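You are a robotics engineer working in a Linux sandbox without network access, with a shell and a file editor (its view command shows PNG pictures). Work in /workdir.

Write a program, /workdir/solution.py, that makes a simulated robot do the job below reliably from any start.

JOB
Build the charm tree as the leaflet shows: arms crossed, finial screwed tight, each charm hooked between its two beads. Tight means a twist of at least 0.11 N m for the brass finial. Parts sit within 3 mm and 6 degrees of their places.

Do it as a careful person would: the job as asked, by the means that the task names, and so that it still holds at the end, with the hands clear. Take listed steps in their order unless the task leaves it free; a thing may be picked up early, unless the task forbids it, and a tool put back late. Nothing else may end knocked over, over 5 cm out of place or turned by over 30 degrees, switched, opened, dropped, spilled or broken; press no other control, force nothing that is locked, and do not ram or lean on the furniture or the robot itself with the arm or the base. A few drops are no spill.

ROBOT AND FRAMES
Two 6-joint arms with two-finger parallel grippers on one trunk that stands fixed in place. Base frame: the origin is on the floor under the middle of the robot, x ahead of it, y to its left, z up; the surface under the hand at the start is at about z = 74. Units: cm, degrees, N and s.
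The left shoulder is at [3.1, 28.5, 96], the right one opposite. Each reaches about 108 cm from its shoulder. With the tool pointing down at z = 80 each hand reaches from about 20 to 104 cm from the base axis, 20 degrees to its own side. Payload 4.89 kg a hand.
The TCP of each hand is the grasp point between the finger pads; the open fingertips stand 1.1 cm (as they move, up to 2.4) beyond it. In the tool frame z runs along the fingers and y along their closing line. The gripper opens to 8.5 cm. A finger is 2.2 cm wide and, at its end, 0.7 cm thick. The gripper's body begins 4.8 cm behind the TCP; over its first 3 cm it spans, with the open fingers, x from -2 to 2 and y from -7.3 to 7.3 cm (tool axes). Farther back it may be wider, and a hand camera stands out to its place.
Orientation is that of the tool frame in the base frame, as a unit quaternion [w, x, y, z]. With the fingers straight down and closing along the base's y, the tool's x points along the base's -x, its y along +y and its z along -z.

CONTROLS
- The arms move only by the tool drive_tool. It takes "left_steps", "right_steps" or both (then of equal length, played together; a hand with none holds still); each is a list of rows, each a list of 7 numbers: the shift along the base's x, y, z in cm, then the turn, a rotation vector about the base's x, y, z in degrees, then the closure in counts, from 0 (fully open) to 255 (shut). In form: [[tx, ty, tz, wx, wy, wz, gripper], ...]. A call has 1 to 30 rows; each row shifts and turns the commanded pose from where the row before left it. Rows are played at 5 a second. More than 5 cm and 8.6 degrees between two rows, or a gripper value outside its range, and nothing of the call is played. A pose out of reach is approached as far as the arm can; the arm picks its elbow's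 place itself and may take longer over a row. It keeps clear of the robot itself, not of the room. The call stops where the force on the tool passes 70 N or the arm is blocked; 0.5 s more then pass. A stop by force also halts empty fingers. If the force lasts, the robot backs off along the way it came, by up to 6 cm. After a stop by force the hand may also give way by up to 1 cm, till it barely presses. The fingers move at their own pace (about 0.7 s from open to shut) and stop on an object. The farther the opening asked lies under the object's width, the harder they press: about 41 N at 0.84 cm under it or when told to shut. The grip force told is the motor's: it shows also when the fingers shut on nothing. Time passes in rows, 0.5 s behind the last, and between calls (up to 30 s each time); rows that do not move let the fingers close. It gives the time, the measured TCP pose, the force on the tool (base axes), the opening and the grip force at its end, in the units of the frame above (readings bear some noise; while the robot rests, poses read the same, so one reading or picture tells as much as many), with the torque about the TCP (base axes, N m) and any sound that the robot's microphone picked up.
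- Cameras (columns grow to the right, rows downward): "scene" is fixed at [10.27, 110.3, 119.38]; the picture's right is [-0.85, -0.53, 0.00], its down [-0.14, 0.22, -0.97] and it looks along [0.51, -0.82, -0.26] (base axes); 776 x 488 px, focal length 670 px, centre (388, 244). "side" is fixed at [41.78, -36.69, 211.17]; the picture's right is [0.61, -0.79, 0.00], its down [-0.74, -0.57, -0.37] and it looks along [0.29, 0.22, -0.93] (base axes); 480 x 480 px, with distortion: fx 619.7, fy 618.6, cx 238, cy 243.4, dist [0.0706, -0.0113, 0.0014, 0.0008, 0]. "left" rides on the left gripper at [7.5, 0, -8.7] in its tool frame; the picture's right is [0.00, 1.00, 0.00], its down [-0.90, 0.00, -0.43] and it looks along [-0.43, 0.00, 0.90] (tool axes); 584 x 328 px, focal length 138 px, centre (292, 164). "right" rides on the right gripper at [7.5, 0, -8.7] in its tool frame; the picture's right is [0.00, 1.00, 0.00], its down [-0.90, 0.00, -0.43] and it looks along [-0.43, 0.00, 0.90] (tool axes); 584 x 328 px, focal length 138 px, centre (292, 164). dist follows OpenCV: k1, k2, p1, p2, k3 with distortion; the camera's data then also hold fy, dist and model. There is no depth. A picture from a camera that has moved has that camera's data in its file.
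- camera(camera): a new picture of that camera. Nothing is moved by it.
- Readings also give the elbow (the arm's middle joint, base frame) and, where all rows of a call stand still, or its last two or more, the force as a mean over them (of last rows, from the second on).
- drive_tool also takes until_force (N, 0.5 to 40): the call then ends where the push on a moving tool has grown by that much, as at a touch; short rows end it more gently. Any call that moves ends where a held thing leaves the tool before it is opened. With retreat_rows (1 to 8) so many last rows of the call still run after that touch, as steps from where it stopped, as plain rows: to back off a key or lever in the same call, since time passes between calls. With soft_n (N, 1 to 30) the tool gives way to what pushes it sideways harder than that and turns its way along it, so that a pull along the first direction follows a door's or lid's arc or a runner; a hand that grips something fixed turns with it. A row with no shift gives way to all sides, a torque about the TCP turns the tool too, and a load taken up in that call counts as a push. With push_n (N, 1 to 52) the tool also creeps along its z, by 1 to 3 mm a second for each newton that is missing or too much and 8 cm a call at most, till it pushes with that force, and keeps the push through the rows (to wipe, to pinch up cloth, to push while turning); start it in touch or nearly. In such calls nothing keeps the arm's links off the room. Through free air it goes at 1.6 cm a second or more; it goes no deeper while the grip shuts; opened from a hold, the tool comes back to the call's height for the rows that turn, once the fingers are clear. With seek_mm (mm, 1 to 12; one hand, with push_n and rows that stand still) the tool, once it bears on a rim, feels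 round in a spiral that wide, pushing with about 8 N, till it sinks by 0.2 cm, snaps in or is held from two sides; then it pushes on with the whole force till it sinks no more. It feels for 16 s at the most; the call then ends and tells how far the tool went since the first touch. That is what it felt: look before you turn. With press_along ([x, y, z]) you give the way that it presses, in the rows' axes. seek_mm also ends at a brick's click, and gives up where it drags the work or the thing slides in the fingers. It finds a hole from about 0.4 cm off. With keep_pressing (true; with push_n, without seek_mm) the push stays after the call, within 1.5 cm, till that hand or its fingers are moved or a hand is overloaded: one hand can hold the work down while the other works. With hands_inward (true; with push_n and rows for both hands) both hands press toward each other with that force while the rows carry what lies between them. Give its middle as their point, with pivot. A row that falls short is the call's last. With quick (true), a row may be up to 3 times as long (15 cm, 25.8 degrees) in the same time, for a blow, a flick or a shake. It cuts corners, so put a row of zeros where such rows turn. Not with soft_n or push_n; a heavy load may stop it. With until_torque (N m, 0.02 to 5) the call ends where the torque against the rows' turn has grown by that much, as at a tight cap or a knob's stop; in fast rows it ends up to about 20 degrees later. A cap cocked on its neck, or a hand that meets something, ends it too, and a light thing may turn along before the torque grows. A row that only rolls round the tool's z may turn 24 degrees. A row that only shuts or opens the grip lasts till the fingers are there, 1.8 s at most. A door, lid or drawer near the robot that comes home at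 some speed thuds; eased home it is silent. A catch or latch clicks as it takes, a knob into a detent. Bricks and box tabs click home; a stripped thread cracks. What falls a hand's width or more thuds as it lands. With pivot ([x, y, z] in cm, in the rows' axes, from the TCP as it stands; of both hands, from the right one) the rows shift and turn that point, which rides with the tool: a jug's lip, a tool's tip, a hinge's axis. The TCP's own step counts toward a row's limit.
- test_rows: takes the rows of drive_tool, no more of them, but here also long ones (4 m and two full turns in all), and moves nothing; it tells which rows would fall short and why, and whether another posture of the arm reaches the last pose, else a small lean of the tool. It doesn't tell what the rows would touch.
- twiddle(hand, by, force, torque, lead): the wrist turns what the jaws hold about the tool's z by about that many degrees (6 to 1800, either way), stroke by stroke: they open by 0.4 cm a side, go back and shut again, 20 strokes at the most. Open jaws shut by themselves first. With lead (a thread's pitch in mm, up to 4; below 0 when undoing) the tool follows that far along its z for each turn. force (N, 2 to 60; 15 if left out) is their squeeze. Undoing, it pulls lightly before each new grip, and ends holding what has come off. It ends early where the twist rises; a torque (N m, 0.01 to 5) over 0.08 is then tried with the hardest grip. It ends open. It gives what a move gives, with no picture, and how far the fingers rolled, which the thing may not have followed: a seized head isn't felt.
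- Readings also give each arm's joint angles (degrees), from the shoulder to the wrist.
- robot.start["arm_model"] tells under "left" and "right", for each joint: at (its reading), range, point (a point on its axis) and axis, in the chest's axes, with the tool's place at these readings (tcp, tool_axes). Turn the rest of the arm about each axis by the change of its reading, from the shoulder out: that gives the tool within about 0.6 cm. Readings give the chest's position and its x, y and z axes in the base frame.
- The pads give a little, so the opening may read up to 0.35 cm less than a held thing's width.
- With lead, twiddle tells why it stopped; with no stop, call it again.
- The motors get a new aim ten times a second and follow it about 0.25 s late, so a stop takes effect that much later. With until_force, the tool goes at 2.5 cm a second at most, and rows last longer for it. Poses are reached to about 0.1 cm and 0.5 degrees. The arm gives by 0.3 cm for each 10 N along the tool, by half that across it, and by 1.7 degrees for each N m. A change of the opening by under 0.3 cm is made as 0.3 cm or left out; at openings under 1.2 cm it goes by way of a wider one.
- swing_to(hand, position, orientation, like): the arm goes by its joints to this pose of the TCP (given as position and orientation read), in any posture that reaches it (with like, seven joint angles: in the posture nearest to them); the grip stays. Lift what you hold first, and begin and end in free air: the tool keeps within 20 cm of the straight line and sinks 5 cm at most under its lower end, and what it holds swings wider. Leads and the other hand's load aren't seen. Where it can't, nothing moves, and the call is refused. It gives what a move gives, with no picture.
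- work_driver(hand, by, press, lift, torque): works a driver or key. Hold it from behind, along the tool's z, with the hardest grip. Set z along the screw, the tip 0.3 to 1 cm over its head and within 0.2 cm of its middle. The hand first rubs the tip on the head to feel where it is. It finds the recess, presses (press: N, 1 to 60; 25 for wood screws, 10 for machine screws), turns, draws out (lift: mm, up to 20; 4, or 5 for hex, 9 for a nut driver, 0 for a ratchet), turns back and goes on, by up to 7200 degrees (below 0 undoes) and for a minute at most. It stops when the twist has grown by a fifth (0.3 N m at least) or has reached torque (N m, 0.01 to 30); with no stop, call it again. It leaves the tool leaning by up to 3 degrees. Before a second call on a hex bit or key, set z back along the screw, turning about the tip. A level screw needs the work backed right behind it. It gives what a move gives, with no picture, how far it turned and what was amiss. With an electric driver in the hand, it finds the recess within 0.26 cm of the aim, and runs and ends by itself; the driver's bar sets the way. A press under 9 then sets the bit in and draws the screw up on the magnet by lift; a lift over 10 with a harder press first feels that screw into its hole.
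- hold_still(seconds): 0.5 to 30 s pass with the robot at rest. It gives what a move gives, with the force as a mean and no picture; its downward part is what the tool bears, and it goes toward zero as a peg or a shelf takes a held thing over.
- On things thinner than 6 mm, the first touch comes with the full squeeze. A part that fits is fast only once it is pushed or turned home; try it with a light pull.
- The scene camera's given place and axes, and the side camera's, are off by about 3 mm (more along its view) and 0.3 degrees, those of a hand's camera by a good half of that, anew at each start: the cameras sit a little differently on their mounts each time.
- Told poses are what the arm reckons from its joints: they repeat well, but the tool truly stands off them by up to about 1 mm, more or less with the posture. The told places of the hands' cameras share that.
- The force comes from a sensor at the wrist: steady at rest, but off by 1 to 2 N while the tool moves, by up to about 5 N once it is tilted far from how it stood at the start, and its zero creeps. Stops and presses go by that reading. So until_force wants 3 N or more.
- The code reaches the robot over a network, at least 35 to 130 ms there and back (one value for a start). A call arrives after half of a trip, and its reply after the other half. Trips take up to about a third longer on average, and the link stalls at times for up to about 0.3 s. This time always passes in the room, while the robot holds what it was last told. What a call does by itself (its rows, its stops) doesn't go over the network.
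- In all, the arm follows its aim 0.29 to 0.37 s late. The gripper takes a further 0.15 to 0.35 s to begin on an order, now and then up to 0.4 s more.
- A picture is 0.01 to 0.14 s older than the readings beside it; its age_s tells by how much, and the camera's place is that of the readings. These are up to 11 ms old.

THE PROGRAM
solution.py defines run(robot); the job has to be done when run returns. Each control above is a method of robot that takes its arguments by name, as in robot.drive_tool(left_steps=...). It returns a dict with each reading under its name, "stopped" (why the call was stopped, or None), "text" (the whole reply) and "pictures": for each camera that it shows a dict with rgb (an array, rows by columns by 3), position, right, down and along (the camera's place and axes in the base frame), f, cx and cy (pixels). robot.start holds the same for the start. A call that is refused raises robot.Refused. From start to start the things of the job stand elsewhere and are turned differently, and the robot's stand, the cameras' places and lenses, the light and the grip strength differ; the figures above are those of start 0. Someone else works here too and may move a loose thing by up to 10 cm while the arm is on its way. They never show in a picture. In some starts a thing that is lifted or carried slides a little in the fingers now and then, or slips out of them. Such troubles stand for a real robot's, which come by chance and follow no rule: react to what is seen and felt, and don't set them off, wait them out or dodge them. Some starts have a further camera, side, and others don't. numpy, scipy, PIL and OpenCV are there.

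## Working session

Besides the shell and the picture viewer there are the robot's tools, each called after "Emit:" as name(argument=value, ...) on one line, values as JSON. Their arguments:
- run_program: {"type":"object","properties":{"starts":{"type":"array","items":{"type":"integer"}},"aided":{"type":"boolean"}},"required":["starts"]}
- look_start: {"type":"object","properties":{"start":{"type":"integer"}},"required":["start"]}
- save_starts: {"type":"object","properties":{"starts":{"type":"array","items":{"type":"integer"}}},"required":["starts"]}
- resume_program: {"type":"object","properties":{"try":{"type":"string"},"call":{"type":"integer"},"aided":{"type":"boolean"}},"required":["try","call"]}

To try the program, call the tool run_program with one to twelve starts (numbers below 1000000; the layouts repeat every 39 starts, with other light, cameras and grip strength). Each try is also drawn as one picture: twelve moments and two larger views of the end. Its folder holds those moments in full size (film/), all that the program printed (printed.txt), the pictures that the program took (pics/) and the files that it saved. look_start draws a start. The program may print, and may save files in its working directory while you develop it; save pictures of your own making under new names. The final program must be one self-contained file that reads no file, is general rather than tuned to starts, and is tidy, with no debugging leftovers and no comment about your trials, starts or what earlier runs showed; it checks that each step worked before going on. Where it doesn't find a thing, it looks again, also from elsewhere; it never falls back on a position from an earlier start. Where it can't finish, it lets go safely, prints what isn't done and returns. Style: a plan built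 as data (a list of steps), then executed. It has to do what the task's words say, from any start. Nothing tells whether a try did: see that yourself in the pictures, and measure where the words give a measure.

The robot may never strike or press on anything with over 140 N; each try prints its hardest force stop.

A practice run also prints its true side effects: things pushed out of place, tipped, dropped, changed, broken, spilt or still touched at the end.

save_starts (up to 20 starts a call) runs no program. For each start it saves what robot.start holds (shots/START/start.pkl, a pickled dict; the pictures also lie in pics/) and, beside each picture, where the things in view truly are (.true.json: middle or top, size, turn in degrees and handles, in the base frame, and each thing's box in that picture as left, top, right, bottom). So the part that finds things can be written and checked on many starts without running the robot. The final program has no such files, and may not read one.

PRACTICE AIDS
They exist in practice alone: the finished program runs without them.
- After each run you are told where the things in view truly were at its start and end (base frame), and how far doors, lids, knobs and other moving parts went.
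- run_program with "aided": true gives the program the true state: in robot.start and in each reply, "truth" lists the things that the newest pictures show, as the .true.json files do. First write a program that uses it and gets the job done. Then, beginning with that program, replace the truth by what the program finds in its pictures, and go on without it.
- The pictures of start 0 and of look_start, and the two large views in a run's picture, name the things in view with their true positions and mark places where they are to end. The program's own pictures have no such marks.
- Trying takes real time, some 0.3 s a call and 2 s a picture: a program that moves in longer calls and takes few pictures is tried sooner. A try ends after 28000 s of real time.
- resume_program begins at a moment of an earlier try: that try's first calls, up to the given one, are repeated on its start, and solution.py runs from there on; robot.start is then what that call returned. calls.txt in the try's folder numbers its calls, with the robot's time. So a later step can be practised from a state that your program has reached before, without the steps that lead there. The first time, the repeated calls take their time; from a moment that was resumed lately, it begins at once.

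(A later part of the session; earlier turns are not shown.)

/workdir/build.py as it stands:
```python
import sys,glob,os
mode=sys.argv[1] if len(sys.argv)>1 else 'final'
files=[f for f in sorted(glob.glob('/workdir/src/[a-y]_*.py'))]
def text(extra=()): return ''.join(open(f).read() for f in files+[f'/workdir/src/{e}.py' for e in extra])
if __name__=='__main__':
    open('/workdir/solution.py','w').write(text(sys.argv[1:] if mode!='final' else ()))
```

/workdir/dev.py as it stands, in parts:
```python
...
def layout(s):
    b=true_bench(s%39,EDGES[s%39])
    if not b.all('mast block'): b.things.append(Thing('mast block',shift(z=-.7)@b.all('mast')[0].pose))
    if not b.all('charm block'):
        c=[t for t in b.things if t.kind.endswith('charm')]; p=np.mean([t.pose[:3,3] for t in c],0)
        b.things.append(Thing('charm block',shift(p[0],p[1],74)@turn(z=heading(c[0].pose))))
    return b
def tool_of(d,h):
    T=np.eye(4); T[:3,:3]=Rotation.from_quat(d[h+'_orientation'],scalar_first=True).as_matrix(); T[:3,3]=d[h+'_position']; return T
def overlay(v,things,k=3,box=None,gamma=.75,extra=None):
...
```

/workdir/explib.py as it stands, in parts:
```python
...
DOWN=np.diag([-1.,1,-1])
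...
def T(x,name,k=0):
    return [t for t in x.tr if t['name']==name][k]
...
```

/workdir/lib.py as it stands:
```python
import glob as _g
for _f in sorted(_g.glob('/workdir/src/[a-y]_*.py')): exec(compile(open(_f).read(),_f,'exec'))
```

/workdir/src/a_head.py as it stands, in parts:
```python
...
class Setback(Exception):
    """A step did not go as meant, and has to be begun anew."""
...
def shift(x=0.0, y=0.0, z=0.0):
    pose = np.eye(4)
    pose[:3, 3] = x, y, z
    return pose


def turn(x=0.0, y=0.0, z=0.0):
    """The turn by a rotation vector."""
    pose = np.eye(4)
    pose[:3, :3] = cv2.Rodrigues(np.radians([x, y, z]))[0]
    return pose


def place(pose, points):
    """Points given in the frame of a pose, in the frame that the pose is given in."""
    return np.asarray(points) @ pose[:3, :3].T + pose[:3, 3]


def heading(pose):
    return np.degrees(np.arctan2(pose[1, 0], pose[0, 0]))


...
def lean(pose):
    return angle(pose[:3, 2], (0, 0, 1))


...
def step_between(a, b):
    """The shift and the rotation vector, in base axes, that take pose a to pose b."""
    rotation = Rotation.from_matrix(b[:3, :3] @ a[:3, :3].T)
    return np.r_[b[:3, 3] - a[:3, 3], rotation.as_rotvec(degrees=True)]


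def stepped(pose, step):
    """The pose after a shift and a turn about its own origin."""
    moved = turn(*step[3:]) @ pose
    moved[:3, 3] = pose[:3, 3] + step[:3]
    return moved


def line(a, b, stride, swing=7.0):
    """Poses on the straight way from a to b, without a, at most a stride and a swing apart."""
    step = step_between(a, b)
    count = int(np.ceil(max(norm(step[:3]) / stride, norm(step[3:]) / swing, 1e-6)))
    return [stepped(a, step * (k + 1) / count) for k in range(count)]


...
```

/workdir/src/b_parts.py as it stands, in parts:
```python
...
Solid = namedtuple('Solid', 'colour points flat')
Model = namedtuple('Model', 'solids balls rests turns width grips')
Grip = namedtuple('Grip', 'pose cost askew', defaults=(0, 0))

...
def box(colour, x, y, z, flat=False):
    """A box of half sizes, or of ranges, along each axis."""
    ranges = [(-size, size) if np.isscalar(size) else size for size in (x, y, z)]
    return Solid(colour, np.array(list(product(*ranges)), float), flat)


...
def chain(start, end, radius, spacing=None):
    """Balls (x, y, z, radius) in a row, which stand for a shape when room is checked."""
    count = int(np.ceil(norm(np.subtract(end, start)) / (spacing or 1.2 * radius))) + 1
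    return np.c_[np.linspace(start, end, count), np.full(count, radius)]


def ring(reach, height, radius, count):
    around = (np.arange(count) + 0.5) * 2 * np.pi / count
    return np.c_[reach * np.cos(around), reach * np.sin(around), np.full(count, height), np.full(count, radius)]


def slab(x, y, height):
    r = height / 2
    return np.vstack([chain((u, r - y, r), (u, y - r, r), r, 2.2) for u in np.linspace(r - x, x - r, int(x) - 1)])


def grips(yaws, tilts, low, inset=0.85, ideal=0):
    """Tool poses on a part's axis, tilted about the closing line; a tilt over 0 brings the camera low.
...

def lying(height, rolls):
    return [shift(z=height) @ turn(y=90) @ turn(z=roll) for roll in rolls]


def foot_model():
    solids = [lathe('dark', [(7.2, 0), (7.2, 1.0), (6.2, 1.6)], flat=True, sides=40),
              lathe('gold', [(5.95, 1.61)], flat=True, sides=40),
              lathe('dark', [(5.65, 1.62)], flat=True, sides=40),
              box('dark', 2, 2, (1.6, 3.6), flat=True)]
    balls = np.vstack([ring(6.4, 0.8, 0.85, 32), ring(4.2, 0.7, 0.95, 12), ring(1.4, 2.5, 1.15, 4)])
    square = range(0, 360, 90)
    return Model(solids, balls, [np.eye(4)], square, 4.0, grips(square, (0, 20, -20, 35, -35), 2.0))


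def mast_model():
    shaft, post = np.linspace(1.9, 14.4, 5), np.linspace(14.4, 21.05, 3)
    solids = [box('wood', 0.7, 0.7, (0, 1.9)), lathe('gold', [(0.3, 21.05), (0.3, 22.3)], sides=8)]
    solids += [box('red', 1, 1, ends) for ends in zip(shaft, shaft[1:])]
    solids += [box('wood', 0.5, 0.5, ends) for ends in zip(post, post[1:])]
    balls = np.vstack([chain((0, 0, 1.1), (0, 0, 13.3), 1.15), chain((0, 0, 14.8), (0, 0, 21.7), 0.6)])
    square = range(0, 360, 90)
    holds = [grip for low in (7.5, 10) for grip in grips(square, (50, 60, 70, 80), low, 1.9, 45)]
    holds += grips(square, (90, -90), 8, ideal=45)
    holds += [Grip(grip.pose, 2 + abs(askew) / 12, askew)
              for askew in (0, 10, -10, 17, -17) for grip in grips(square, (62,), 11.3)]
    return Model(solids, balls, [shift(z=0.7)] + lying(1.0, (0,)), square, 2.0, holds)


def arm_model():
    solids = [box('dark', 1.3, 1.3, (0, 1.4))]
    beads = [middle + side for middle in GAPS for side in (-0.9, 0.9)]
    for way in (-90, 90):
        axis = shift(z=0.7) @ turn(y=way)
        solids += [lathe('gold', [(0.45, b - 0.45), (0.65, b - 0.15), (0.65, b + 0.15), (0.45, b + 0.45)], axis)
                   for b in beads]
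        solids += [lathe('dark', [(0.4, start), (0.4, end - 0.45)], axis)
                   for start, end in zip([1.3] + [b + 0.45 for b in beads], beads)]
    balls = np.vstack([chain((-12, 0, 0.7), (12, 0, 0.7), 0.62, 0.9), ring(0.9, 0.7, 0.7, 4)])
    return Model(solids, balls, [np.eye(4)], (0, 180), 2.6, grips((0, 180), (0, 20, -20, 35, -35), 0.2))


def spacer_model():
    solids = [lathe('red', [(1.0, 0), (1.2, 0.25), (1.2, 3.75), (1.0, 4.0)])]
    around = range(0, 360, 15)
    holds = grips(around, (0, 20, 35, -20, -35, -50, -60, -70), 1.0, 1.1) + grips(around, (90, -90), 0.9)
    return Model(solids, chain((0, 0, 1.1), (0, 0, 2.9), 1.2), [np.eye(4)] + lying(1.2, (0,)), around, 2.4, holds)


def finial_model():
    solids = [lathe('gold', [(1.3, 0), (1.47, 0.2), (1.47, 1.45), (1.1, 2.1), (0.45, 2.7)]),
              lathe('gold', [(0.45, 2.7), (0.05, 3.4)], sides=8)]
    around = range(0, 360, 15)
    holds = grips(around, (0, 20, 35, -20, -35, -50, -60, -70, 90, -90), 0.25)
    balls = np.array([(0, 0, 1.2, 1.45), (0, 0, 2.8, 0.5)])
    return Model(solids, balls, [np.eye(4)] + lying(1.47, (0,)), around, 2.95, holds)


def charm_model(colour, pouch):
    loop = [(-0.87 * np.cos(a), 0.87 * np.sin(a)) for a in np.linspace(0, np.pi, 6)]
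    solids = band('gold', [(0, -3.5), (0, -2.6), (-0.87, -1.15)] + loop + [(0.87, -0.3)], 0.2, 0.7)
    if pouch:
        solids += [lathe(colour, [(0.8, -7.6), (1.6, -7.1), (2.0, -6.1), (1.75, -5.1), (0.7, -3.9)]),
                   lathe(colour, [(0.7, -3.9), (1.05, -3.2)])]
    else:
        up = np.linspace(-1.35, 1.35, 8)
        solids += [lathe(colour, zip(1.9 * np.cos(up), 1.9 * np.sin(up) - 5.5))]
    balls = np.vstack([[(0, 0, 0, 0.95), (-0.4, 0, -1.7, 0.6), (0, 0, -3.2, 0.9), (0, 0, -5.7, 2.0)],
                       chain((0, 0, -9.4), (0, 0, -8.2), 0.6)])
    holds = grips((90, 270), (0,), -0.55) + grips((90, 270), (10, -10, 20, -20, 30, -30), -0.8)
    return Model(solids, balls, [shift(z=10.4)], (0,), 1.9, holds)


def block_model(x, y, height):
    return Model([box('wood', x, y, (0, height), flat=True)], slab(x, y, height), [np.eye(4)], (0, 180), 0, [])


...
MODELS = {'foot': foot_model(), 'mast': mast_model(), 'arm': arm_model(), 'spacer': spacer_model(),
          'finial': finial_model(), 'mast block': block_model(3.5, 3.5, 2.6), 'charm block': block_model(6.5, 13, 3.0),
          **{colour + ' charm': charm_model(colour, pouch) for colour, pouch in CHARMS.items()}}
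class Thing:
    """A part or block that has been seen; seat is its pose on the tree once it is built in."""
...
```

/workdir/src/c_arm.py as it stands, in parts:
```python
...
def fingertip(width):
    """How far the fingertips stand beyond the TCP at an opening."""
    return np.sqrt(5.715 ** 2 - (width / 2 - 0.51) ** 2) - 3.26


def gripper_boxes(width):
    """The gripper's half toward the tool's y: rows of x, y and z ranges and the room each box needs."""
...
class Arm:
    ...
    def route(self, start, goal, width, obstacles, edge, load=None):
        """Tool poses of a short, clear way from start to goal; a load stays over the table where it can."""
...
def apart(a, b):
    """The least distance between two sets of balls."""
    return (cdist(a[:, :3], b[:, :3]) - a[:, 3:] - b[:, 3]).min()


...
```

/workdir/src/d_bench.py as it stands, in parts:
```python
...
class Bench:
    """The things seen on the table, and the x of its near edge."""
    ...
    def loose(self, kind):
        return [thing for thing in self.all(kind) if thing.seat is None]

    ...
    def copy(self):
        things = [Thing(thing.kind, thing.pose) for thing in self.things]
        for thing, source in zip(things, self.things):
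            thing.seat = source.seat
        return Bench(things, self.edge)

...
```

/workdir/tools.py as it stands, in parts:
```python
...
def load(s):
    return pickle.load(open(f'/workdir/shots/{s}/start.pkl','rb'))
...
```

View /workdir/v/a.png

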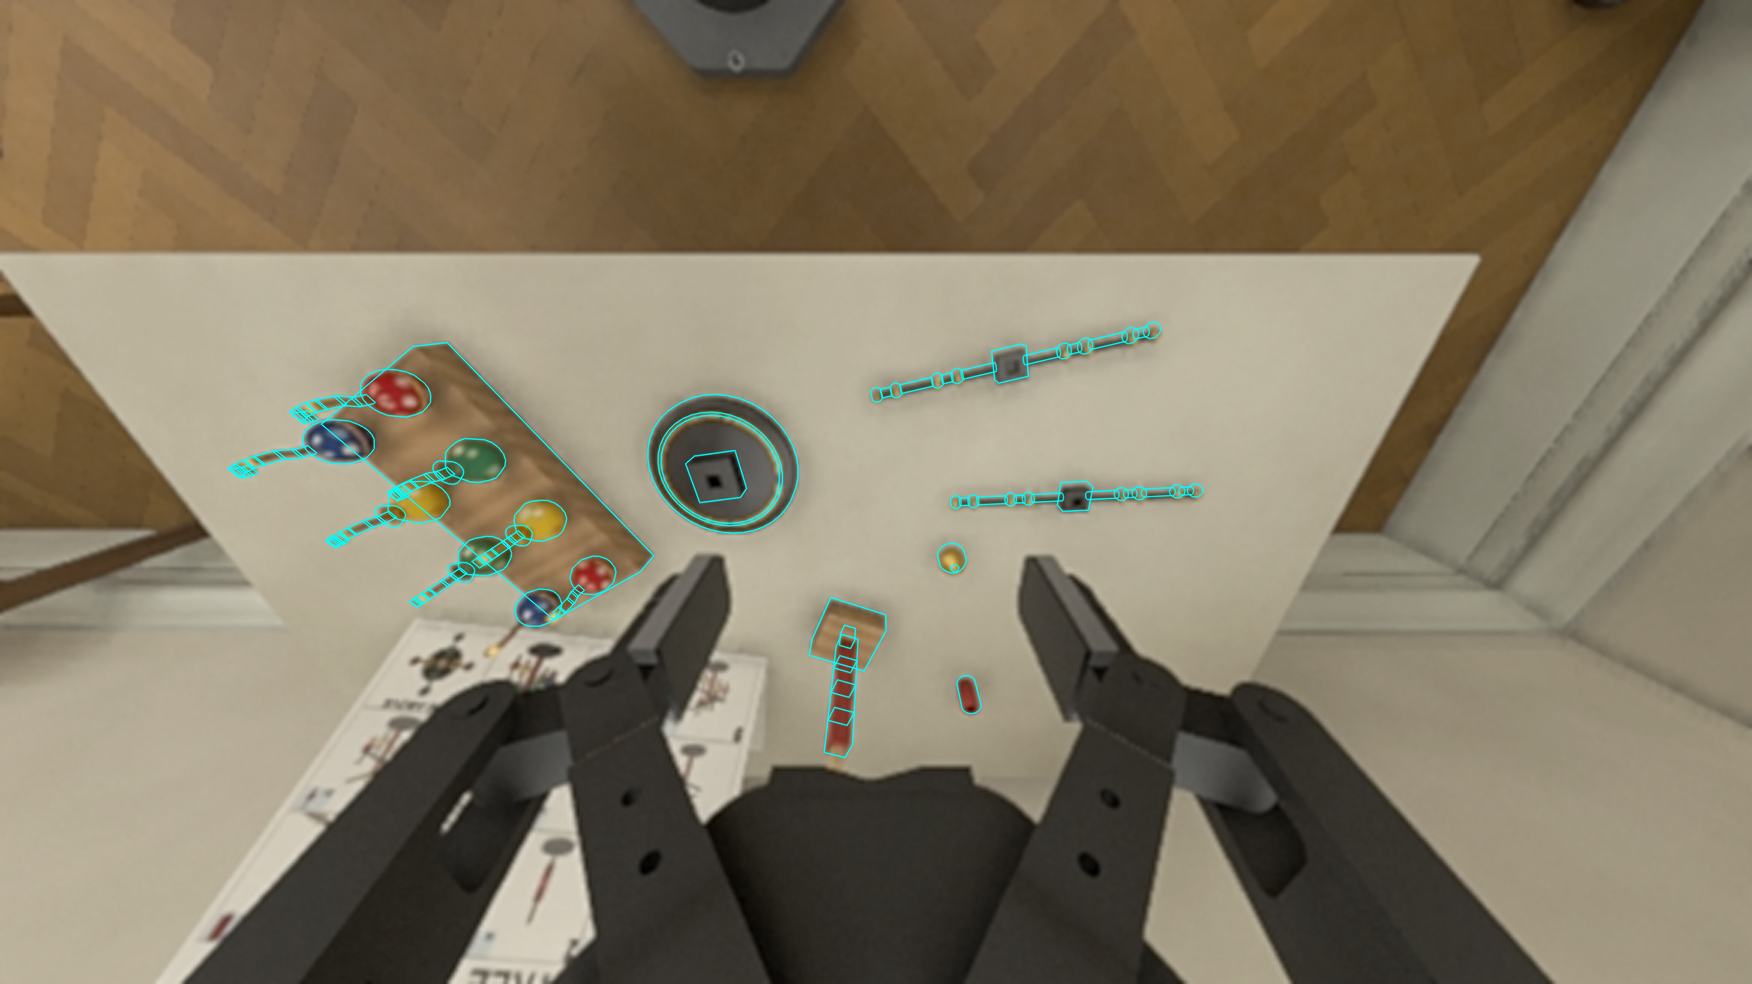

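```bash
cd /workdir && python3 - <<'EOF'
p='src/b_parts.py'; s=open(p).read()
s=s.replace("Model = namedtuple('Model', 'solids balls rests turns width grips')","Model = namedtuple('Model', 'solids balls marks rests turns width grips')")
s=s.replace('''    square = range(0, 360, 90)
    return Model(solids, balls, [np.eye(4)], square, 4.0,''','''    marks = [('dark', (x, y, 1.0)) for x, y, _, _ in np.vstack([ring(6.5, 0, 0, 12), ring(3.5, 0, 0, 6)])]
    square = range(0, 360, 90)
    return Model(solids, balls, marks, [Rest(np.eye(4), (0,))], square, 4.0,
                ''')
s=s.replace("Grip = namedtuple(","Rest = namedtuple('Rest', 'pose yaws')\nGrip = namedtuple(")
s=s.replace('''def lying(height, rolls):
    return [shift(z=height) @ turn(y=90) @ turn(z=roll) for roll in rolls]
''','''def lying(height, middle, span):
    """The rest of a part on its side, with the given point of its axis over the origin."""
    return Rest(shift(z=height) @ turn(y=90) @ shift(z=-middle), range(0, span, 6))
''')
s=s.replace("np.linspace(14.4, 21.05, 3)","np.linspace(14.4, 21.05, 6)").replace("box('wood', 0.7, 0.7, (0, 1.9))","box('wood', 0.7, 0.7, (0, 1.8), flat=True)")
s=s.replace("    return Model(solids, balls, [shift(z=0.7)] + lying(1.0, (0,)), square, 2.0, holds)",
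"    marks = [('red', (0, 0, z)) for z in np.linspace(2.5, 14, 8)] + [('wood', (0, 0, z)) for z in (16, 18, 20)]\n    return Model(solids, balls, marks, [Rest(shift(z=0.7), (0,)), lying(1.0, 8, 360)], square, 2.0, holds)")
s=s.replace("    return Model(solids, balls, [np.eye(4)], (0, 180), 2.6, grips((0, 180), (0, 20, -20, 35, -35), 0.2))",
"""    marks = [('gold', (side * b, 0, 0.7)) for b in beads for side in (-1, 1)]
    marks += [('dark', (side * x, y, 0.7)) for side in (-1, 1) for x, y in ((0.8, 0.8), (0.8, -0.8), (2.2, 0), (3.4, 0), (8.4, 0))]
    return Model(solids, balls, marks, [Rest(np.eye(4), range(0, 180, 3))], (0, 180), 2.6,
                 grips((0, 180), (0, 20, -20, 35, -35), 0.2))""")
s=s.replace("    return Model(solids, chain((0, 0, 1.1), (0, 0, 2.9), 1.2), [np.eye(4)] + lying(1.2, (0,)), around, 2.4, holds)",
"""    return Model(solids, chain((0, 0, 1.1), (0, 0, 2.9), 1.2), [('red', (0, 0, z)) for z in (0.4, 1.4, 2.6, 3.4)],
                 [Rest(np.eye(4), (0,)), lying(1.2, 2, 180)], around, 2.4, holds)""")
s=s.replace("    return Model(solids, balls, [np.eye(4)] + lying(1.47, (0,)), around, 2.95, holds)",
"""    marks = [('gold', (x, y, z)) for x, y, z, _ in ring(0.8, 0.8, 0, 4)] + [('gold', (0, 0, 2.3))]
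    return Model(solids, balls, marks, [Rest(np.eye(4), (0,)), lying(1.47, 1.2, 360)], around, 2.95, holds)""")
s=s.replace("    return Model(solids, balls, [shift(z=10.4)], (0,), 1.9, holds)",
"""    marks = [(colour, (x, y, z)) for x, y, z, _ in ring(1.1, -5.7, 0, 6)] + [(colour, (0, 0, -4.6))]
    return Model(solids, balls, marks, [Rest(shift(z=10.4), (0,))], (0,), 1.9, holds)""")
s=s.replace("    return Model([box('wood', x, y, (0, height), flat=True)], slab(x, y, height), [np.eye(4)], (0, 180), 0, [])",
"""    marks = [('wood', (u, v, height)) for u, v in product((0.6 - x, 0, x - 0.6), np.linspace(0.6 - y, y - 0.6, 5))]
    return Model([box('wood', x, y, (0, height), flat=True)], slab(x, y, height), marks,
                 [Rest(np.eye(4), range(0, 90 if x == y else 180, 4))], (0, 180), 0, [])""")
open(p,'w').write(s)
EOF
cat > src/e_view.py <<'EOF'


# ---------------------------------------------------------------------------------------------------
# Pictures, and the fitting of models to them
# ---------------------------------------------------------------------------------------------------

Shape = namedtuple('Shape', 'thing colour corners pixels')
Edges = namedtuple('Edges', 'view points normals targets weights')

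# A colour is a set of ramps over log(red / green), log(blue / green) and log(brightness), with the
# table's colour as white: (weights of the three, where the ramp is 0, where it is 1).
COLOURS = {
    'dark': [((0, 0, 1), -0.15, -0.7), ((1, 0, 0), 0.3, 0.15), ((1, 0, 0), -0.35, -0.2), ((0, 1, 0), -0.45, -0.2),
             ((0, 1, 0), 0.4, 0.25)],
    'red': [((1, 0.4, 0), 0.17, 0.45)],
    'green': [((1, 0, 0), -0.06, -0.22), ((0, 1, 0), 0.0, -0.12)],
    'blue': [((-1, 1, 0), 0.15, 0.35), ((0, 1, 0), 0.05, 0.2)],
    'yellow': [((1, 1, 0), -0.12, -0.4), ((1, 0, 0), -0.08, 0.04), ((0, 0, 1), -1.0, -0.6)],
    'gold': [((1.2, 1, 0), -0.02, -0.18), ((1, 0, 0), -0.08, 0.03), ((0, 0, 1), -1.5, -1.0)],
    'wood': [((0, 1, 0), -0.06, -0.2), ((1, 0, 0), 0.03, 0.1), ((1, 0, 0), 0.42, 0.3), ((1.2, 1, 0), -0.32, -0.18)],
    'table': [((1, 0, 0), 0.12, 0.06), ((0, 1, 0), -0.16, -0.08), ((0, 0, 1), -0.6, -0.35)],
}


def camera_pose(picture):
    pose = np.eye(4)
    pose[:3] = np.c_[picture['right'], picture['down'], picture['along'], picture['position']]
    return pose


def sample(image, pixels):
    """An image's values at an array of pixels; 0 outside it."""
    grid = np.reshape(pixels, (-1, np.shape(pixels)[-2], 2)).astype(np.float32)
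    return cv2.remap(image, grid, None, cv2.INTER_LINEAR).reshape(np.shape(pixels)[:-1] + image.shape[2:])


def table_grid(xs, ys, z=TABLE):
    return np.dstack([*np.meshgrid(xs, ys, indexing='ij'), np.full((len(xs), len(ys)), z)])


class View:
    """A hand camera's picture, with the tool's pose and opening when it was taken."""

    def __init__(self, picture, tool, width):
        self.picture, self.tool, self.width = picture, tool, width
        self.camera, self.size = camera_pose(picture), picture['rgb'].shape[:2]
        self.rgb, self.maps = cv2.GaussianBlur(picture['rgb'].astype(np.float32), (3, 3), 0.5), {}

    def correct(self, white, offset):
        """Take out the camera's colour cast, and its offset (in the tool's axes) from its told place."""
        self.rgb, self.maps = self.rgb / np.float32(white), {}
        self.camera[:3, 3] += self.tool[:3, :3] @ offset
        return self

    def likeness(self, colour):
        """For each pixel, from 0 to 1, how much it looks like a colour."""
        if colour not in self.maps:
            logs = np.log(self.rgb + 0.03)
            features = np.dstack([logs[..., 0] - logs[..., 1], logs[..., 2] - logs[..., 1], logs.max(2)])
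            ramps = [(features @ np.float32(weights) - zero) / (one - zero) for weights, zero, one in COLOURS[colour]]
            self.maps[colour] = np.clip(np.min(ramps, axis=0), 0, 1)
        return self.maps[colour]

    def project(self, points):
        """Pixels and depths of points in the base frame."""
        local = (points - self.camera[:3, 3]) @ self.camera[:3, :3]
        centre = self.picture['cx'] - 0.5, self.picture['cy'] - 0.5
        return self.picture['f'] * local[..., :2] / np.maximum(local[..., 2:], 0.3) + centre, local[..., 2]

    def outline(self, thing, colour, points):
        pixels, depths = self.project(points)
        if depths.min() < 0.5 or (pixels.max(0) < 0).any() or (pixels.min(0) > self.size[::-1]).any():
            return None
        hull = cv2.convexHull(pixels.astype(np.float32), returnPoints=False)[:, 0]
        return Shape(thing, colour, points[hull], pixels[hull])

    def near(self, group, things):
        """The group, and those other things that may overlap it in this picture."""
        def bounds(thing):
            balls = thing.balls()
            pixels, depths = self.project(balls[:, :3])
            radii = 3 + 2 * self.picture['f'] * balls[:, 3:] / np.maximum(depths[:, None], 2)
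            return np.r_[(pixels - radii).min(0), -(pixels + radii).max(0)]

        own = np.min([bounds(thing) for thing in group], axis=0)
        return group + [thing for thing in things if thing not in group and (bounds(thing) + np.roll(own, 2) < 0).all()]

    def draw(self, things):
        """The outlines of all solids from back to front, and an image of which of them each pixel shows."""
        layers = []
        for thing in things:
            covers = np.vstack([other.balls() for other in things if other is not thing] + [(0, 0, 0, 0)])
            for solid in thing.model.solids:
                points = place(thing.pose, solid.points)
                middle = points.mean(0)
                if solid.flat:
                    layers.append((0, points[:, 2].max(), thing, solid.colour, points))
                elif thing.kind != 'mast' or apart(np.array([(*middle, 0)]), covers) > 0:
                    between = abs((points - self.tool[:3, 3]) @ self.tool[:3, 1]).max() < self.width / 2 + 0.6
                    layers.append((3 if between else 1, -norm(middle - self.camera[:3, 3]), thing, solid.colour, points))
        for index, limits in enumerate(gripper_boxes(self.width)[:5]):
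            for side in (-1, 1):
                points = place(self.tool, list(product(limits[0:2], side * limits[2:4], limits[4:6])))
                layers.append((2 if index < 3 else 4, 0, None, 'dark', points))
        shapes = [self.outline(*layer[2:]) for layer in sorted(layers, key=lambda layer: layer[:2])]
        shapes = [shape for shape in shapes if shape]
        shown = np.full(self.size, -1, np.int16)
        for index, shape in enumerate(shapes):
            cv2.fillConvexPoly(shown, np.round(shape.pixels * 16).astype(np.int32), index, shift=4)
        return shapes, shown

    def rim(self, shape):
        """Points along a shape's outline that lie in the picture, with their pixels and outward normals."""
        sides = np.roll(shape.pixels, -1, axis=0) - shape.pixels
        lengths = norm(sides, axis=1) + 1e-9
        ends = np.cumsum(lengths)
        at = np.arange(0.5, ends[-1], 1.5)
        side = np.searchsorted(ends, at)
        share = 1 - (ends[side] - at) / lengths[side]
        points = shape.corners[side] + share[:, None] * (np.roll(shape.corners, -1, axis=0) - shape.corners)[side]
        normals = (sides / lengths[:, None])[side][:, ::-1] * (1, -1)
        pixels = self.project(points)[0]
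        inside = ((pixels > 4) & (pixels < np.subtract(self.size[::-1], 5))).all(1)
        return points[inside], pixels[inside], normals[inside]

    def find_edges(self, colour, points, pixels, normals, reach):
        """Where, along each normal and within reach, the colour gives way to something else."""
        steps = np.arange(-reach - 1.5, reach + 1.6, 0.5)
        probes = pixels[:, None] + normals[:, None] * steps[:, None]
        rgb, like = sample(self.rgb, probes), sample(self.likeness(colour), probes)
        slope = norm(rgb[:, 2:] - rgb[:, :-2], axis=2) / (0.35 + rgb[:, 1:-1].max(2))
        score = slope[:, 2:-2] * np.clip(like[:, :-6] - like[:, 6:], 0, 1) * np.exp(-0.5 * (steps[3:-3] / reach) ** 2)
        around = score.argmax(1)[:, None] + np.arange(5)
        peak = np.take_along_axis(slope, around, 1)
        peak = np.maximum(peak - 0.6 * peak.max(1, keepdims=True), 0) + 1e-9
        found = (steps[1:-1][around] * peak).sum(1) / peak.sum(1)
        return Edges(self, points, normals, pixels + normals * found[:, None], np.minimum(score.max(1) / 0.06, 1))

    def edges(self, group, things, reach):
        """The edges found for the visible outlines of a group of things."""
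        shapes, shown = self.draw(self.near(group, things))
        colours = np.array([shape.colour for shape in shapes] + ['table'])
        rims = {}
        for index, shape in enumerate(shapes):
            if shape.thing in group:
                points, pixels, normals = self.rim(shape)
                inner, outer = (shown[tuple(np.round(pixels + out * normals).astype(int).T[::-1])] for out in (-0.7, 1.8))
                clear = (inner <= index) & (outer < index) & (colours[outer] != shape.colour)
                if clear.any():
                    rims.setdefault(shape.colour, []).append((points[clear], pixels[clear], normals[clear]))
        return [self.find_edges(colour, *map(np.vstack, zip(*parts)), reach) for colour, parts in rims.items()]

    def filling(self, things):
        """For each thing, the number of pixels it should fill, and how many of them have its colour."""
        shapes, shown = self.draw(things)
        seen = shown >= 0
        counts = np.bincount(shown[seen], minlength=len(shapes))
        sums = {colour: np.bincount(shown[seen], self.likeness(colour)[seen], len(shapes))
                for colour in {shape.colour for shape in shapes}}
        totals = {thing: np.zeros(2) for thing in things}
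        for index, shape in enumerate(shapes):
            if shape.thing:
                totals[shape.thing] += counts[index], sums[shape.colour][index]
        return totals


def misses(edges, pose=np.eye(4)):
    """By how many pixels the outline, moved by a pose, falls short of the edges found."""
    return ((edges.targets - edges.view.project(place(pose, edges.points))[0]) * edges.normals).sum(1)


def best_move(found, frame, spread, so_far, scale, focus=None):
    """The small move (shift and turn in a frame) that brings outlines onto their edges.

    spread is how far each of the six may be expected to go, so_far how far they have gone.
    Edges near the focus, if there is one, count the most.
    """
    def moved(move):
        return frame @ stepped(np.eye(4), move) @ inv(frame)

    free = np.flatnonzero(spread)
    start = np.concatenate([misses(edges) for edges in found])
    slopes = np.array([start - np.concatenate([misses(edges, moved(unit * 0.01)) for edges in found])
                       for unit in np.eye(6)[free]]).T / 0.01
    weights = np.concatenate([edges.weights for edges in found])
    if focus is not None:
        weights = weights / (1 + (norm(np.vstack([edges.points for edges in found]) - focus, axis=1) / 7) ** 2)
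    prior, move = 1 / np.square(np.take(spread, free)), np.zeros(6)
    for _ in range(6):
        trusted = slopes.T * weights / (1 + ((start - slopes @ move[free]) / scale) ** 2)
        move[free] = np.linalg.solve(trusted @ slopes + np.diag(prior), trusted @ start - prior * so_far[free])
    return move, moved(move)


def fit(group, views, things, spread, frame=None, focus=None, reaches=(6, 3, 2, 1.5)):
    """Move a group of things as one until its outlines lie on the edges in the views."""
    frame = shift(*group[0].pose[:3, 3]) if frame is None else frame
    so_far = np.zeros(6)
    for reach in reaches:
        found = [edges for view in views for edges in view.edges(group, things, reach)]
        if not found:
            return
        move, pose = best_move(found, frame, spread, so_far, reach / 3, focus)
        so_far, frame = so_far + move, shift(*(place(pose, frame[:3, 3]) - frame[:3, 3])) @ frame
        for thing in group:
            thing.pose = pose @ thing.pose


def match(group, views, things):
    """From 0 to 1, how well a group's colours and outline agree with the views; None if it is hidden."""
    filled, outlined = np.zeros(2), np.zeros(2)
    for view in views:
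        totals = view.filling(view.near(group, things))
        filled += sum(totals[thing] for thing in group)
        for edges in view.edges(group, things, 2):
            outlined += len(edges.points), (edges.weights * np.exp(-0.5 * (misses(edges) / 0.9) ** 2)).sum()
    if filled[0] < 15 or outlined[0] < 6:
        return None
    return filled[1] / filled[0] * outlined[1] / outlined[0]


def table_white(views):
    """The table's colour in the raw pictures of one camera."""
    grid = table_grid(np.arange(70, 100), np.arange(-40, 41))
    colours = []
    for view in views:
        pixels = view.project(grid)[0]
        colours.append(sample(view.rgb, pixels)[sample(np.float32(view.draw([])[1] < 0), pixels) > 0.99])
    colours = np.vstack(colours)
    return np.median(colours[colours[:, 2] > np.percentile(colours[:, 2], 25)], axis=0)


def mount_offset(views):
    """How far a camera truly sits from its told place, by where it sees the tips of its own fingers."""
    offset = np.zeros(3)
    for reach in (6, 3, 2, 2):
        found = []
        for view, side in product(views, (-1, 1)):
            face, tip = side * view.width / 2, fingertip(view.width) - 0.1
            pad = box('dark', 1.1, (face, face + side * 0.6), (tip - 3.6, tip)).points
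            points, pixels, normals = view.rim(view.outline(None, 'dark', place(view.tool, pad - offset)))
            local = place(inv(view.tool), points) + offset
            bare = (local[:, 2] > tip - 0.6) | ((local[:, 0] < 0) & (local[:, 2] > tip - 3.0))
            edges = view.find_edges('dark', points[bare], pixels[bare], normals[bare], reach)
            found.append(edges._replace(view=views[0], points=place(views[0].camera @ inv(view.camera), edges.points)))
        offset -= best_move(found, views[0].tool, (0.3, 0.3, 0.3, 0, 0, 0), np.r_[-offset, 0, 0, 0], reach / 3)[0][:3]
    return offset
EOF
python3 - <<'EOF'
import sys,time; sys.path.insert(0,'/workdir')
from dev import *
O=[];E=[];E0=[];M={}
t0=time.time()
for s in range(39):
    d=tools.load(s)
    for h in HANDS:
        v=View(d['pictures'][h],tool_of(d,h),8.52); w=table_white([v]); v.correct(w,np.zeros(3))
        o=mount_offset([v]); O.append(o)
        for EE,off in ((E0,0*o),(E,o)):
            b=layout(s); v=View(d['pictures'][h],tool_of(d,h),8.52).correct(w,off)
            for t in b.things:
                if match([t],[v],b.things) is None: continue
                p=t.pose.copy(); fit([t],[v],b.things,(1,1,0,0,0,5),reaches=(3,2,1.5)); m=match([t],[v],b.things)
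                if m is not None and norm(t.pose[:2,3]-v.camera[:2,3])<28:
                    EE.append((t.kind,*(t.pose-p)[:2,3],(heading(t.pose)-heading(p)+180)%360-180,m))
                t.pose=p
print(time.time()-t0)
O=np.array(O); print(O.mean(0),O.std(0),abs(O-O.mean(0)).max(0))
for EE in (E0,E):
  for k in MODELS:
    a=np.array([e[1:] for e in EE if e[0]==k]); print(f'{k:14s}{len(a):4d}',np.median(a[:,:3],0).round(2),(1.48*np.median(abs(a[:,:3]-np.median(a[:,:3],0)),0)).round(2),abs(a[:,:3]).max(0).round(2),np.percentile(a[:,3],[0,5,20,50,95]).round(2))
EOF
```

```text
71.66267442703247
[-0.08840311  0.02573963 -0.01613533] [0.14672943 0.11537337 0.21085037] [0.39062538 0.29778016 0.55798564]
foot            10 [ 0.15 -0.05 -0.2 ] [0.2  0.1  0.93] [0.34 0.23 1.08] [0.56 0.57 0.61 0.69 0.74]
mast             1 [ 0.08 -0.09 -5.11] [0. 0. 0.] [0.08 0.09 5.11] [0.73 0.73 0.73 0.73 0.73]
arm             51 [-0.01 -0.04 -0.12] [0.18 0.17 0.35] [0.5  0.32 0.79] [0.38 0.39 0.47 0.52 0.62]
spacer           7 [-0.19 -0.05  0.02] [0.21 0.09 0.41] [0.35 0.3  0.74] [0.35 0.39 0.47 0.51 0.56]
finial           7 [ 0.06 -0.05  0.11] [0.23 0.07 0.2 ] [0.45 0.49 0.27] [0.43 0.51 0.68 0.71 0.73]
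mast block       1 [-0.14 -0.01  0.59] [0. 0. 0.] [0.14 0.01 0.59] [0.82 0.82 0.82 0.82 0.82]
charm block     12 [ 0.01 -0.09  0.06] [0.16 0.15 0.22] [0.21 0.38 0.54] [0.72 0.76 0.81 0.84 0.87]
yellow charm    31 [ 0.12 -0.11 -0.04] [0.13 0.19 0.51] [0.41 0.39 1.72] [0.28 0.38 0.49 0.57 0.7 ]
red charm       29 [ 0.13  0.   -0.39] [0.19 0.21 0.65] [0.33 0.4  2.58] [0.3  0.32 0.37 0.43 0.56]
green charm     26 [ 0.12 -0.03 -0.18] [0.12 0.18 0.29] [0.55 0.35 2.42] [0.22 0.23 0.28 0.36 0.54]
blue charm      36 [ 0.14 -0.03 -0.13] [0.18 0.22 0.38] [0.82 0.59 2.8 ] [0.21 0.23 0.28 0.34 0.48]
foot            10 [ 0.17 -0.05  0.22] [0.16 0.05 0.48] [0.31 0.14 0.81] [0.57 0.59 0.61 0.67 0.75]
mast             1 [ 0.16 -0.06 -5.32] [0. 0. 0.] [0.16 0.06 5.32] [0.71 0.71 0.71 0.71 0.71]
arm             50 [ 0.11 -0.03 -0.09] [0.11 0.09 0.38] [0.46 0.23 0.77] [0.37 0.39 0.47 0.52 0.62]
spacer           7 [ 0.05  0.05 -0.09] [0.2  0.06 0.35] [0.21 0.19 0.75] [0.35 0.38 0.47 0.48 0.56]
finial           7 [ 0.15 -0.03  0.06] [0.05 0.19 0.15] [0.44 0.2  0.21] [0.42 0.5  0.68 0.69 0.73]
mast block       1 [-0.02  0.02  0.44] [0. 0. 0.] [0.02 0.02 0.44] [0.82 0.82 0.82 0.82 0.82]
charm block     12 [ 0.07 -0.02  0.04] [0.11 0.07 0.2 ] [0.18 0.27 0.55] [0.81 0.81 0.82 0.84 0.89]
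yellow charm    31 [ 0.19 -0.01 -0.01] [0.1  0.12 0.51] [0.43 0.23 1.24] [0.32 0.38 0.47 0.57 0.7 ]
red charm       29 [ 0.18  0.06 -0.44] [0.12 0.08 0.5 ] [0.37 0.43 2.33] [0.31 0.32 0.38 0.45 0.58]
green charm     24 [ 0.18  0.09 -0.19] [0.09 0.09 0.58] [0.43 0.39 1.25] [0.21 0.25 0.28 0.44 0.62]
blue charm      36 [ 0.24  0.05 -0.22] [0.13 0.12 0.39] [0.79 0.41 2.73] [0.18 0.26 0.28 0.35 0.51]
```

```bash
cd /workdir && python3 - <<'EOF'
p='src/e_view.py'; s=open(p).read()
s=s.replace("Shape = namedtuple('Shape', 'thing colour corners pixels')","Shape = namedtuple('Shape', 'thing colour flat corners pixels')")
s=s.replace("def outline(self, thing, colour, points):","def outline(self, thing, solid, points):").replace("return Shape(thing, colour, points[hull], pixels[hull])","return Shape(thing, solid.colour, solid.flat, points[hull], pixels[hull])")
s=s.replace("thing, solid.colour, points))","thing, solid, points))")
s=s.replace("""                points = place(self.tool, list(product(limits[0:2], side * limits[2:4], limits[4:6])))
                layers.append((2 if index < 3 else 4, 0, None, 'dark', points))""","""                solid = box('dark', limits[0:2], side * limits[2:4], limits[4:6])
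                layers.append((2 if index < 3 else 4, 0, None, solid, place(self.tool, solid.points)))""")
s=s.replace("(tip - 3.6, tip)).points","(tip - 3.6, tip))").replace("view.outline(None, 'dark', place(view.tool, pad - offset))","view.outline(None, pad, place(view.tool, pad.points - offset))")
s=s.replace("fingertip(view.width) - 0.1","fingertip(view.width) - 0.2")
open(p,'w').write(s)
EOF
cat > src/f_find.py <<'EOF'


# ---------------------------------------------------------------------------------------------------
# Finding things on the table
# ---------------------------------------------------------------------------------------------------

CELL = 0.5
ON_TABLE = (1.0, 1.0, 0, 0, 0, 6)
LEAST_MATCH = {'foot': 0.35, 'mast': 0.3, 'arm': 0.22, 'spacer': 0.22, 'finial': 0.25, 'mast block': 0.4,
               'charm block': 0.4, **{colour + ' charm': 0.13 for colour in CHARMS}}
STOCK = {'foot': 1, 'mast': 1, **{colour + ' charm': 2 for colour in ('green', 'blue', 'red', 'yellow')},
         'arm': 2, 'charm block': 1, 'mast block': 1, 'spacer': 1, 'finial': 1}


def evidence(views, clear, colour, points):
    """How much the views in which points are in the clear agree that they have a colour."""
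    total, weight = 0, 0.4
    for view, mask in zip(views, clear):
        pixels, depths = view.project(points)
        seen = sample(mask, pixels) * (depths > 1)
        total, weight = total + seen * sample(view.likeness(colour), pixels), weight + seen
    return total / weight


def unexplained(view, things, colour):
    """A mask of where something else of a colour could be seen, beside the things already known."""
    shapes, shown = view.draw(things)
    taken = np.array([not shape.flat or shape.colour == colour for shape in shapes] + [False])
    return 1 - cv2.dilate(np.float32(taken[shown]), np.ones((3, 3)))


def table_edge(views):
    """The x at which the table begins."""
    xs = np.arange(40, 85, CELL)
    clear = [unexplained(view, [], 'table') for view in views]
    share = np.percentile(evidence(views, clear, 'table', table_grid(xs, np.arange(-40, 41))), 60, axis=1)
    return xs[np.argmax(np.cumsum(share.max() / 2 - share))] + CELL / 2


def guesses(kind, rest, views, bench, count=4):
    """The likeliest poses of a thing in one way of resting, by the colours at its marks."""
    marks = MODELS[kind].marks
    xs, ys = np.arange(bench.edge, bench.edge + 62, CELL), np.arange(-62, 62, CELL)
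    clear = {colour: [unexplained(view, bench.things, colour) for view in views] for colour in dict(marks)}
    maps, scores = {}, []
    for yaw in rest.yaws:
        score = 0
        for colour, point in marks:
            x, y, z = np.round(place(turn(z=yaw) @ rest.pose, point) / CELL).astype(int)
            if (colour, z) not in maps:
                maps[colour, z] = np.pad(evidence(views, clear[colour], colour, table_grid(xs, ys, TABLE + z * CELL)), 30)
            score = score + maps[colour, z][30 + x:, 30 + y:][:len(xs), :len(ys)]
        scores.append(cv2.GaussianBlur(score / len(marks), (0, 0), 0.8))
    best, found = np.max(scores, axis=0), []
    while len(found) < count and best.max() > max(0.15, 0.5 * np.max(scores)):
        i, k = np.unravel_index(best.argmax(), best.shape)
        yaw = rest.yaws[np.argmax([score[i, k] for score in scores])]
        found.append(shift(xs[i], ys[k], TABLE) @ turn(z=yaw) @ rest.pose)
        best[max(i - 5, 0):i + 6, max(k - 5, 0):k + 6] = 0
    return found


def find(kind, views, bench):
    """A thing of a kind that the bench does not know yet, or None."""
    for rest in MODELS[kind].rests:
        best, best_match = None, LEAST_MATCH[kind]
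        for pose in guesses(kind, rest, views, bench):
            thing = Thing(kind, pose)
            fit([thing], views, bench.things, ON_TABLE, reaches=(4, 2))
            agreement = match([thing], views, bench.things) or 0
            if agreement > best_match:
                best, best_match = thing, agreement
        if best:
            return best
    return None


def square_up(foot, views):
    """Turn the foot's pose so that its socket's rim and hole lie where the shading changes."""
    def contrast(pose):
        total = 0
        for view, yaw, (half, across) in product(views, range(0, 360, 90), ((2.0, 0.35), (0.73, 0.3))):
            pairs = [[(half + side * across, y, 3.6) for y in np.linspace(-0.8, 0.8, 9) * half] for side in (-1, 1)]
            inner, outer = sample(view.rgb, view.project(place(pose @ turn(z=yaw), pairs))[0])[..., 1]
            total += np.sqrt(abs(inner - outer) + 0.01).sum()
        return total

    foot.pose = max((foot.pose @ turn(z=yaw) for yaw in range(-44, 46, 2)), key=contrast)


def hook_showing(charms, views, things):
    """How well the hooks of some charms lie on what looks like gold."""
    total = 0
    for view in views:
        shapes, shown = view.draw(view.near(charms, things))
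        hooks = np.array([shape.thing in charms and shape.colour == 'gold' for shape in shapes] + [False])
        total += (view.likeness('gold')[hooks[shown]] - 0.3).sum()
    return total


def face_hooks(charms, yaws, views, things):
    """Give standing charms the one heading, of those offered, in which their hooks show best."""
    def face(yaw):
        for charm in charms:
            charm.pose = shift(*charm.pose[:3, 3]) @ turn(z=yaw)
        return hook_showing(charms, views, things)

    face(max(yaws, key=face))


def take_stock(views, bench):
    """Find, in views of the whole table, every thing that the bench does not know yet."""
    new = []
    for kind, count in STOCK.items():
        for _ in range(count - len(bench.all(kind))):
            thing = find(kind, views, bench)
            if thing:
                bench.things.append(thing)
                new.append(thing)
    for mast, block in product(bench.loose('mast'), bench.all('mast block')):
        if gap(mast.pose, block.pose) < 2 and lean(mast.pose) < 10:
            mast.pose = shift(*mast.pose[:3, 3]) @ turn(z=heading(block.pose))
    standing = [thing for thing in new if thing.kind.endswith('charm') and lean(thing.pose) < 10]
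    if standing:
        yaws = [heading(block.pose) + yaw for block in bench.all('charm block') for yaw in range(0, 360, 90)]
        face_hooks(standing, yaws or range(0, 360, 15), views, bench.things)
    for thing in new:
        fit([thing], views, bench.things, (0.5, 0.5, 0, 0, 0, 0.5), reaches=(2, 1.5))
        if thing.kind == 'foot':
            square_up(thing, views)
EOF
cat > src/g_robot.py <<'EOF'


# ---------------------------------------------------------------------------------------------------
# Moving and looking
# ---------------------------------------------------------------------------------------------------

Hold = namedtuple('Hold', 'hand thing grip')

WIDE_OPEN, WIDTH_PER_COUNT, SHUT = 8.52, 0.0335, 255
PARKED = {'left': shift(52, 44, 113) @ DOWN, 'right': shift(52, -44, 113) @ DOWN}
LOOKOUTS = [('right', shift(71, -24, 110) @ DOWN), ('right', shift(91, -16, 108) @ turn(y=-15) @ DOWN),
            ('left', shift(71, 32, 110) @ DOWN), ('left', shift(93, 34, 108) @ turn(y=-20) @ DOWN),
            ('left', shift(93, 10, 109) @ turn(y=-20) @ DOWN), ('left', shift(72, 6, 110) @ DOWN)]


class Hands:
    """The robot's two hands and their cameras, with the bench that they must keep clear of."""

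    def __init__(self, robot):
        self.robot, self.readings = robot, dict(robot.start)
        self.closure = dict.fromkeys(HANDS, 0)
        self.bench, self.held, self.lenses = Bench(edge=50.0), None, {}

    def tool(self, hand):
        w, x, y, z = self.readings[hand + '_orientation']
        pose = shift(*self.readings[hand + '_position'])
        pose[:3, :3] = Rotation.from_quat([x, y, z, w]).as_matrix()
        return pose

    def width(self, hand):
        return self.readings[hand + '_grip_width']

    def note(self, reply):
        """Keep a reply's readings; gives why the call was stopped, if it was."""
        self.readings.update(reply)
        if self.held:
            self.held.thing.pose = self.tool(self.held.hand) @ inv(self.held.grip)
        return reply['stopped']

    def play(self, hand, poses, pause=1, **guard):
        """Drive a hand from where it truly stands through poses; gives why it stopped early, if it did."""
        poses = [self.tool(hand), *poses]
        steps = [step_between(a, b) for a, b in zip(poses, poses[1:])] + [np.zeros(6)] * pause
        rows = [[*map(float, step), self.closure[hand]] for step in steps]
        for first in range(0, len(rows), 30):
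            stopped = self.note(self.robot.drive_tool(**{hand + '_steps': rows[first:first + 30]}, **guard))
            if stopped:
                return stopped
        return None

    def slide(self, hand, pose, stride=1.5, **guard):
        """A short straight move."""
        return self.play(hand, line(self.tool(hand), pose, stride), **guard)

    def open(self, hand, width=WIDE_OPEN):
        if self.held and self.held.hand == hand:
            self.held = None
        closure = int(np.clip((WIDE_OPEN - width) / WIDTH_PER_COUNT, 0, SHUT))
        if closure != self.closure[hand]:
            self.closure[hand] = closure
            self.play(hand, [], pause=4)

    def shut(self, hand):
        self.closure[hand] = SHUT
        self.play(hand, [], pause=5)

    def way_to(self, hand, goal):
        other = HANDS[hand == 'left']
        carried = [self.held.thing] if self.held and self.held.hand == hand else []
        obstacles = np.vstack([self.bench.balls(carried), ARMS[other].balls(self.tool(other))])
        load = carried[0].balls(inv(self.held.grip)) if carried else None
        return ARMS[hand].route(self.tool(hand), goal, self.width(hand), obstacles, self.bench.edge, load)

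    def go(self, hand, goal):
        """Bring a hand to a pose by a clear way."""
        way = self.way_to(hand, goal)
        if way is None:
            raise Setback(f'the {hand} hand has no clear way')
        poses, last = [], self.tool(hand)
        for pose, following in zip(way, way[1:]):
            step = step_between(last, following)
            if norm(step[:3]) > 3.6 or norm(step[3:]) > 8.0:
                poses += line(last, pose, 4.5, 8.4)
                last = pose
        stopped = self.play(hand, poses + line(last, goal, 4.5, 8.4))
        if stopped or gap(self.tool(hand), goal) > 1.0:
            raise Setback(f'the {hand} hand did not arrive: {stopped}')

    def park(self, hand):
        if gap(self.tool(hand), PARKED[hand]) > 2:
            self.go(hand, PARKED[hand])

    def look(self, hand):
        picture = self.robot.camera(camera=hand)['pictures'][hand]
        view = View(picture, self.tool(hand), self.width(hand))
        return view.correct(*self.lenses[hand]) if hand in self.lenses else view

    def look_around(self, offset=np.eye(4)):
        """Views of the whole table from both hands; the first ones also calibrate the cameras."""
        views = {hand: [] for hand in HANDS}
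        for hand, pose in LOOKOUTS:
            self.park(HANDS[hand == 'left'])
            self.go(hand, offset @ pose)
            self.open(hand)
            views[hand].append(self.look(hand))
        for hand in set(HANDS) - set(self.lenses):
            white = table_white(views[hand])
            offset = mount_offset([view.correct(white, np.zeros(3)) for view in views[hand]])
            self.lenses[hand] = white, offset
            for view in views[hand]:
                view.correct(1, offset)
        return views['left'] + views['right']
EOF
cat > src/z_rec.py <<'EOF'


import pickle as _pk, sys as _sys
_n=[0]
def _look(self, hand):
    r=self.robot.camera(camera=hand); picture=r['pictures'][hand]
    f=_sys._getframe(1); tag=f.f_code.co_name+'-'+f.f_back.f_code.co_name
    _n[0]+=1
    st=[(t.kind,t.pose,t.seat) for t in self.bench.things]
    held=None if not self.held else (self.held.hand,self.bench.things.index(self.held.thing),self.held.grip)
    _pk.dump(dict(picture=picture,tool=self.tool(hand),width=self.width(hand),hand=hand,truth=r.get('truth'),tag=tag,things=st,held=held,edge=self.bench.edge,lenses=self.lenses,time=self.readings['time']),open(f'v{_n[0]:03d}.pkl','wb'))
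    self.truth=r.get('truth')
    view = View(picture, self.tool(hand), self.width(hand))
    return view.correct(*self.lenses[hand]) if hand in self.lenses else view
Hands.look=_look
EOF
cat > src/z_survey.py <<'EOF'


def run(robot):
    import time
    h=Hands(robot); t=time.time()
    views=h.look_around(); print(h.lenses, h.readings['time'], time.time()-t)
EOF
python3 build.py z_rec z_survey
```

```text
(no output)
```

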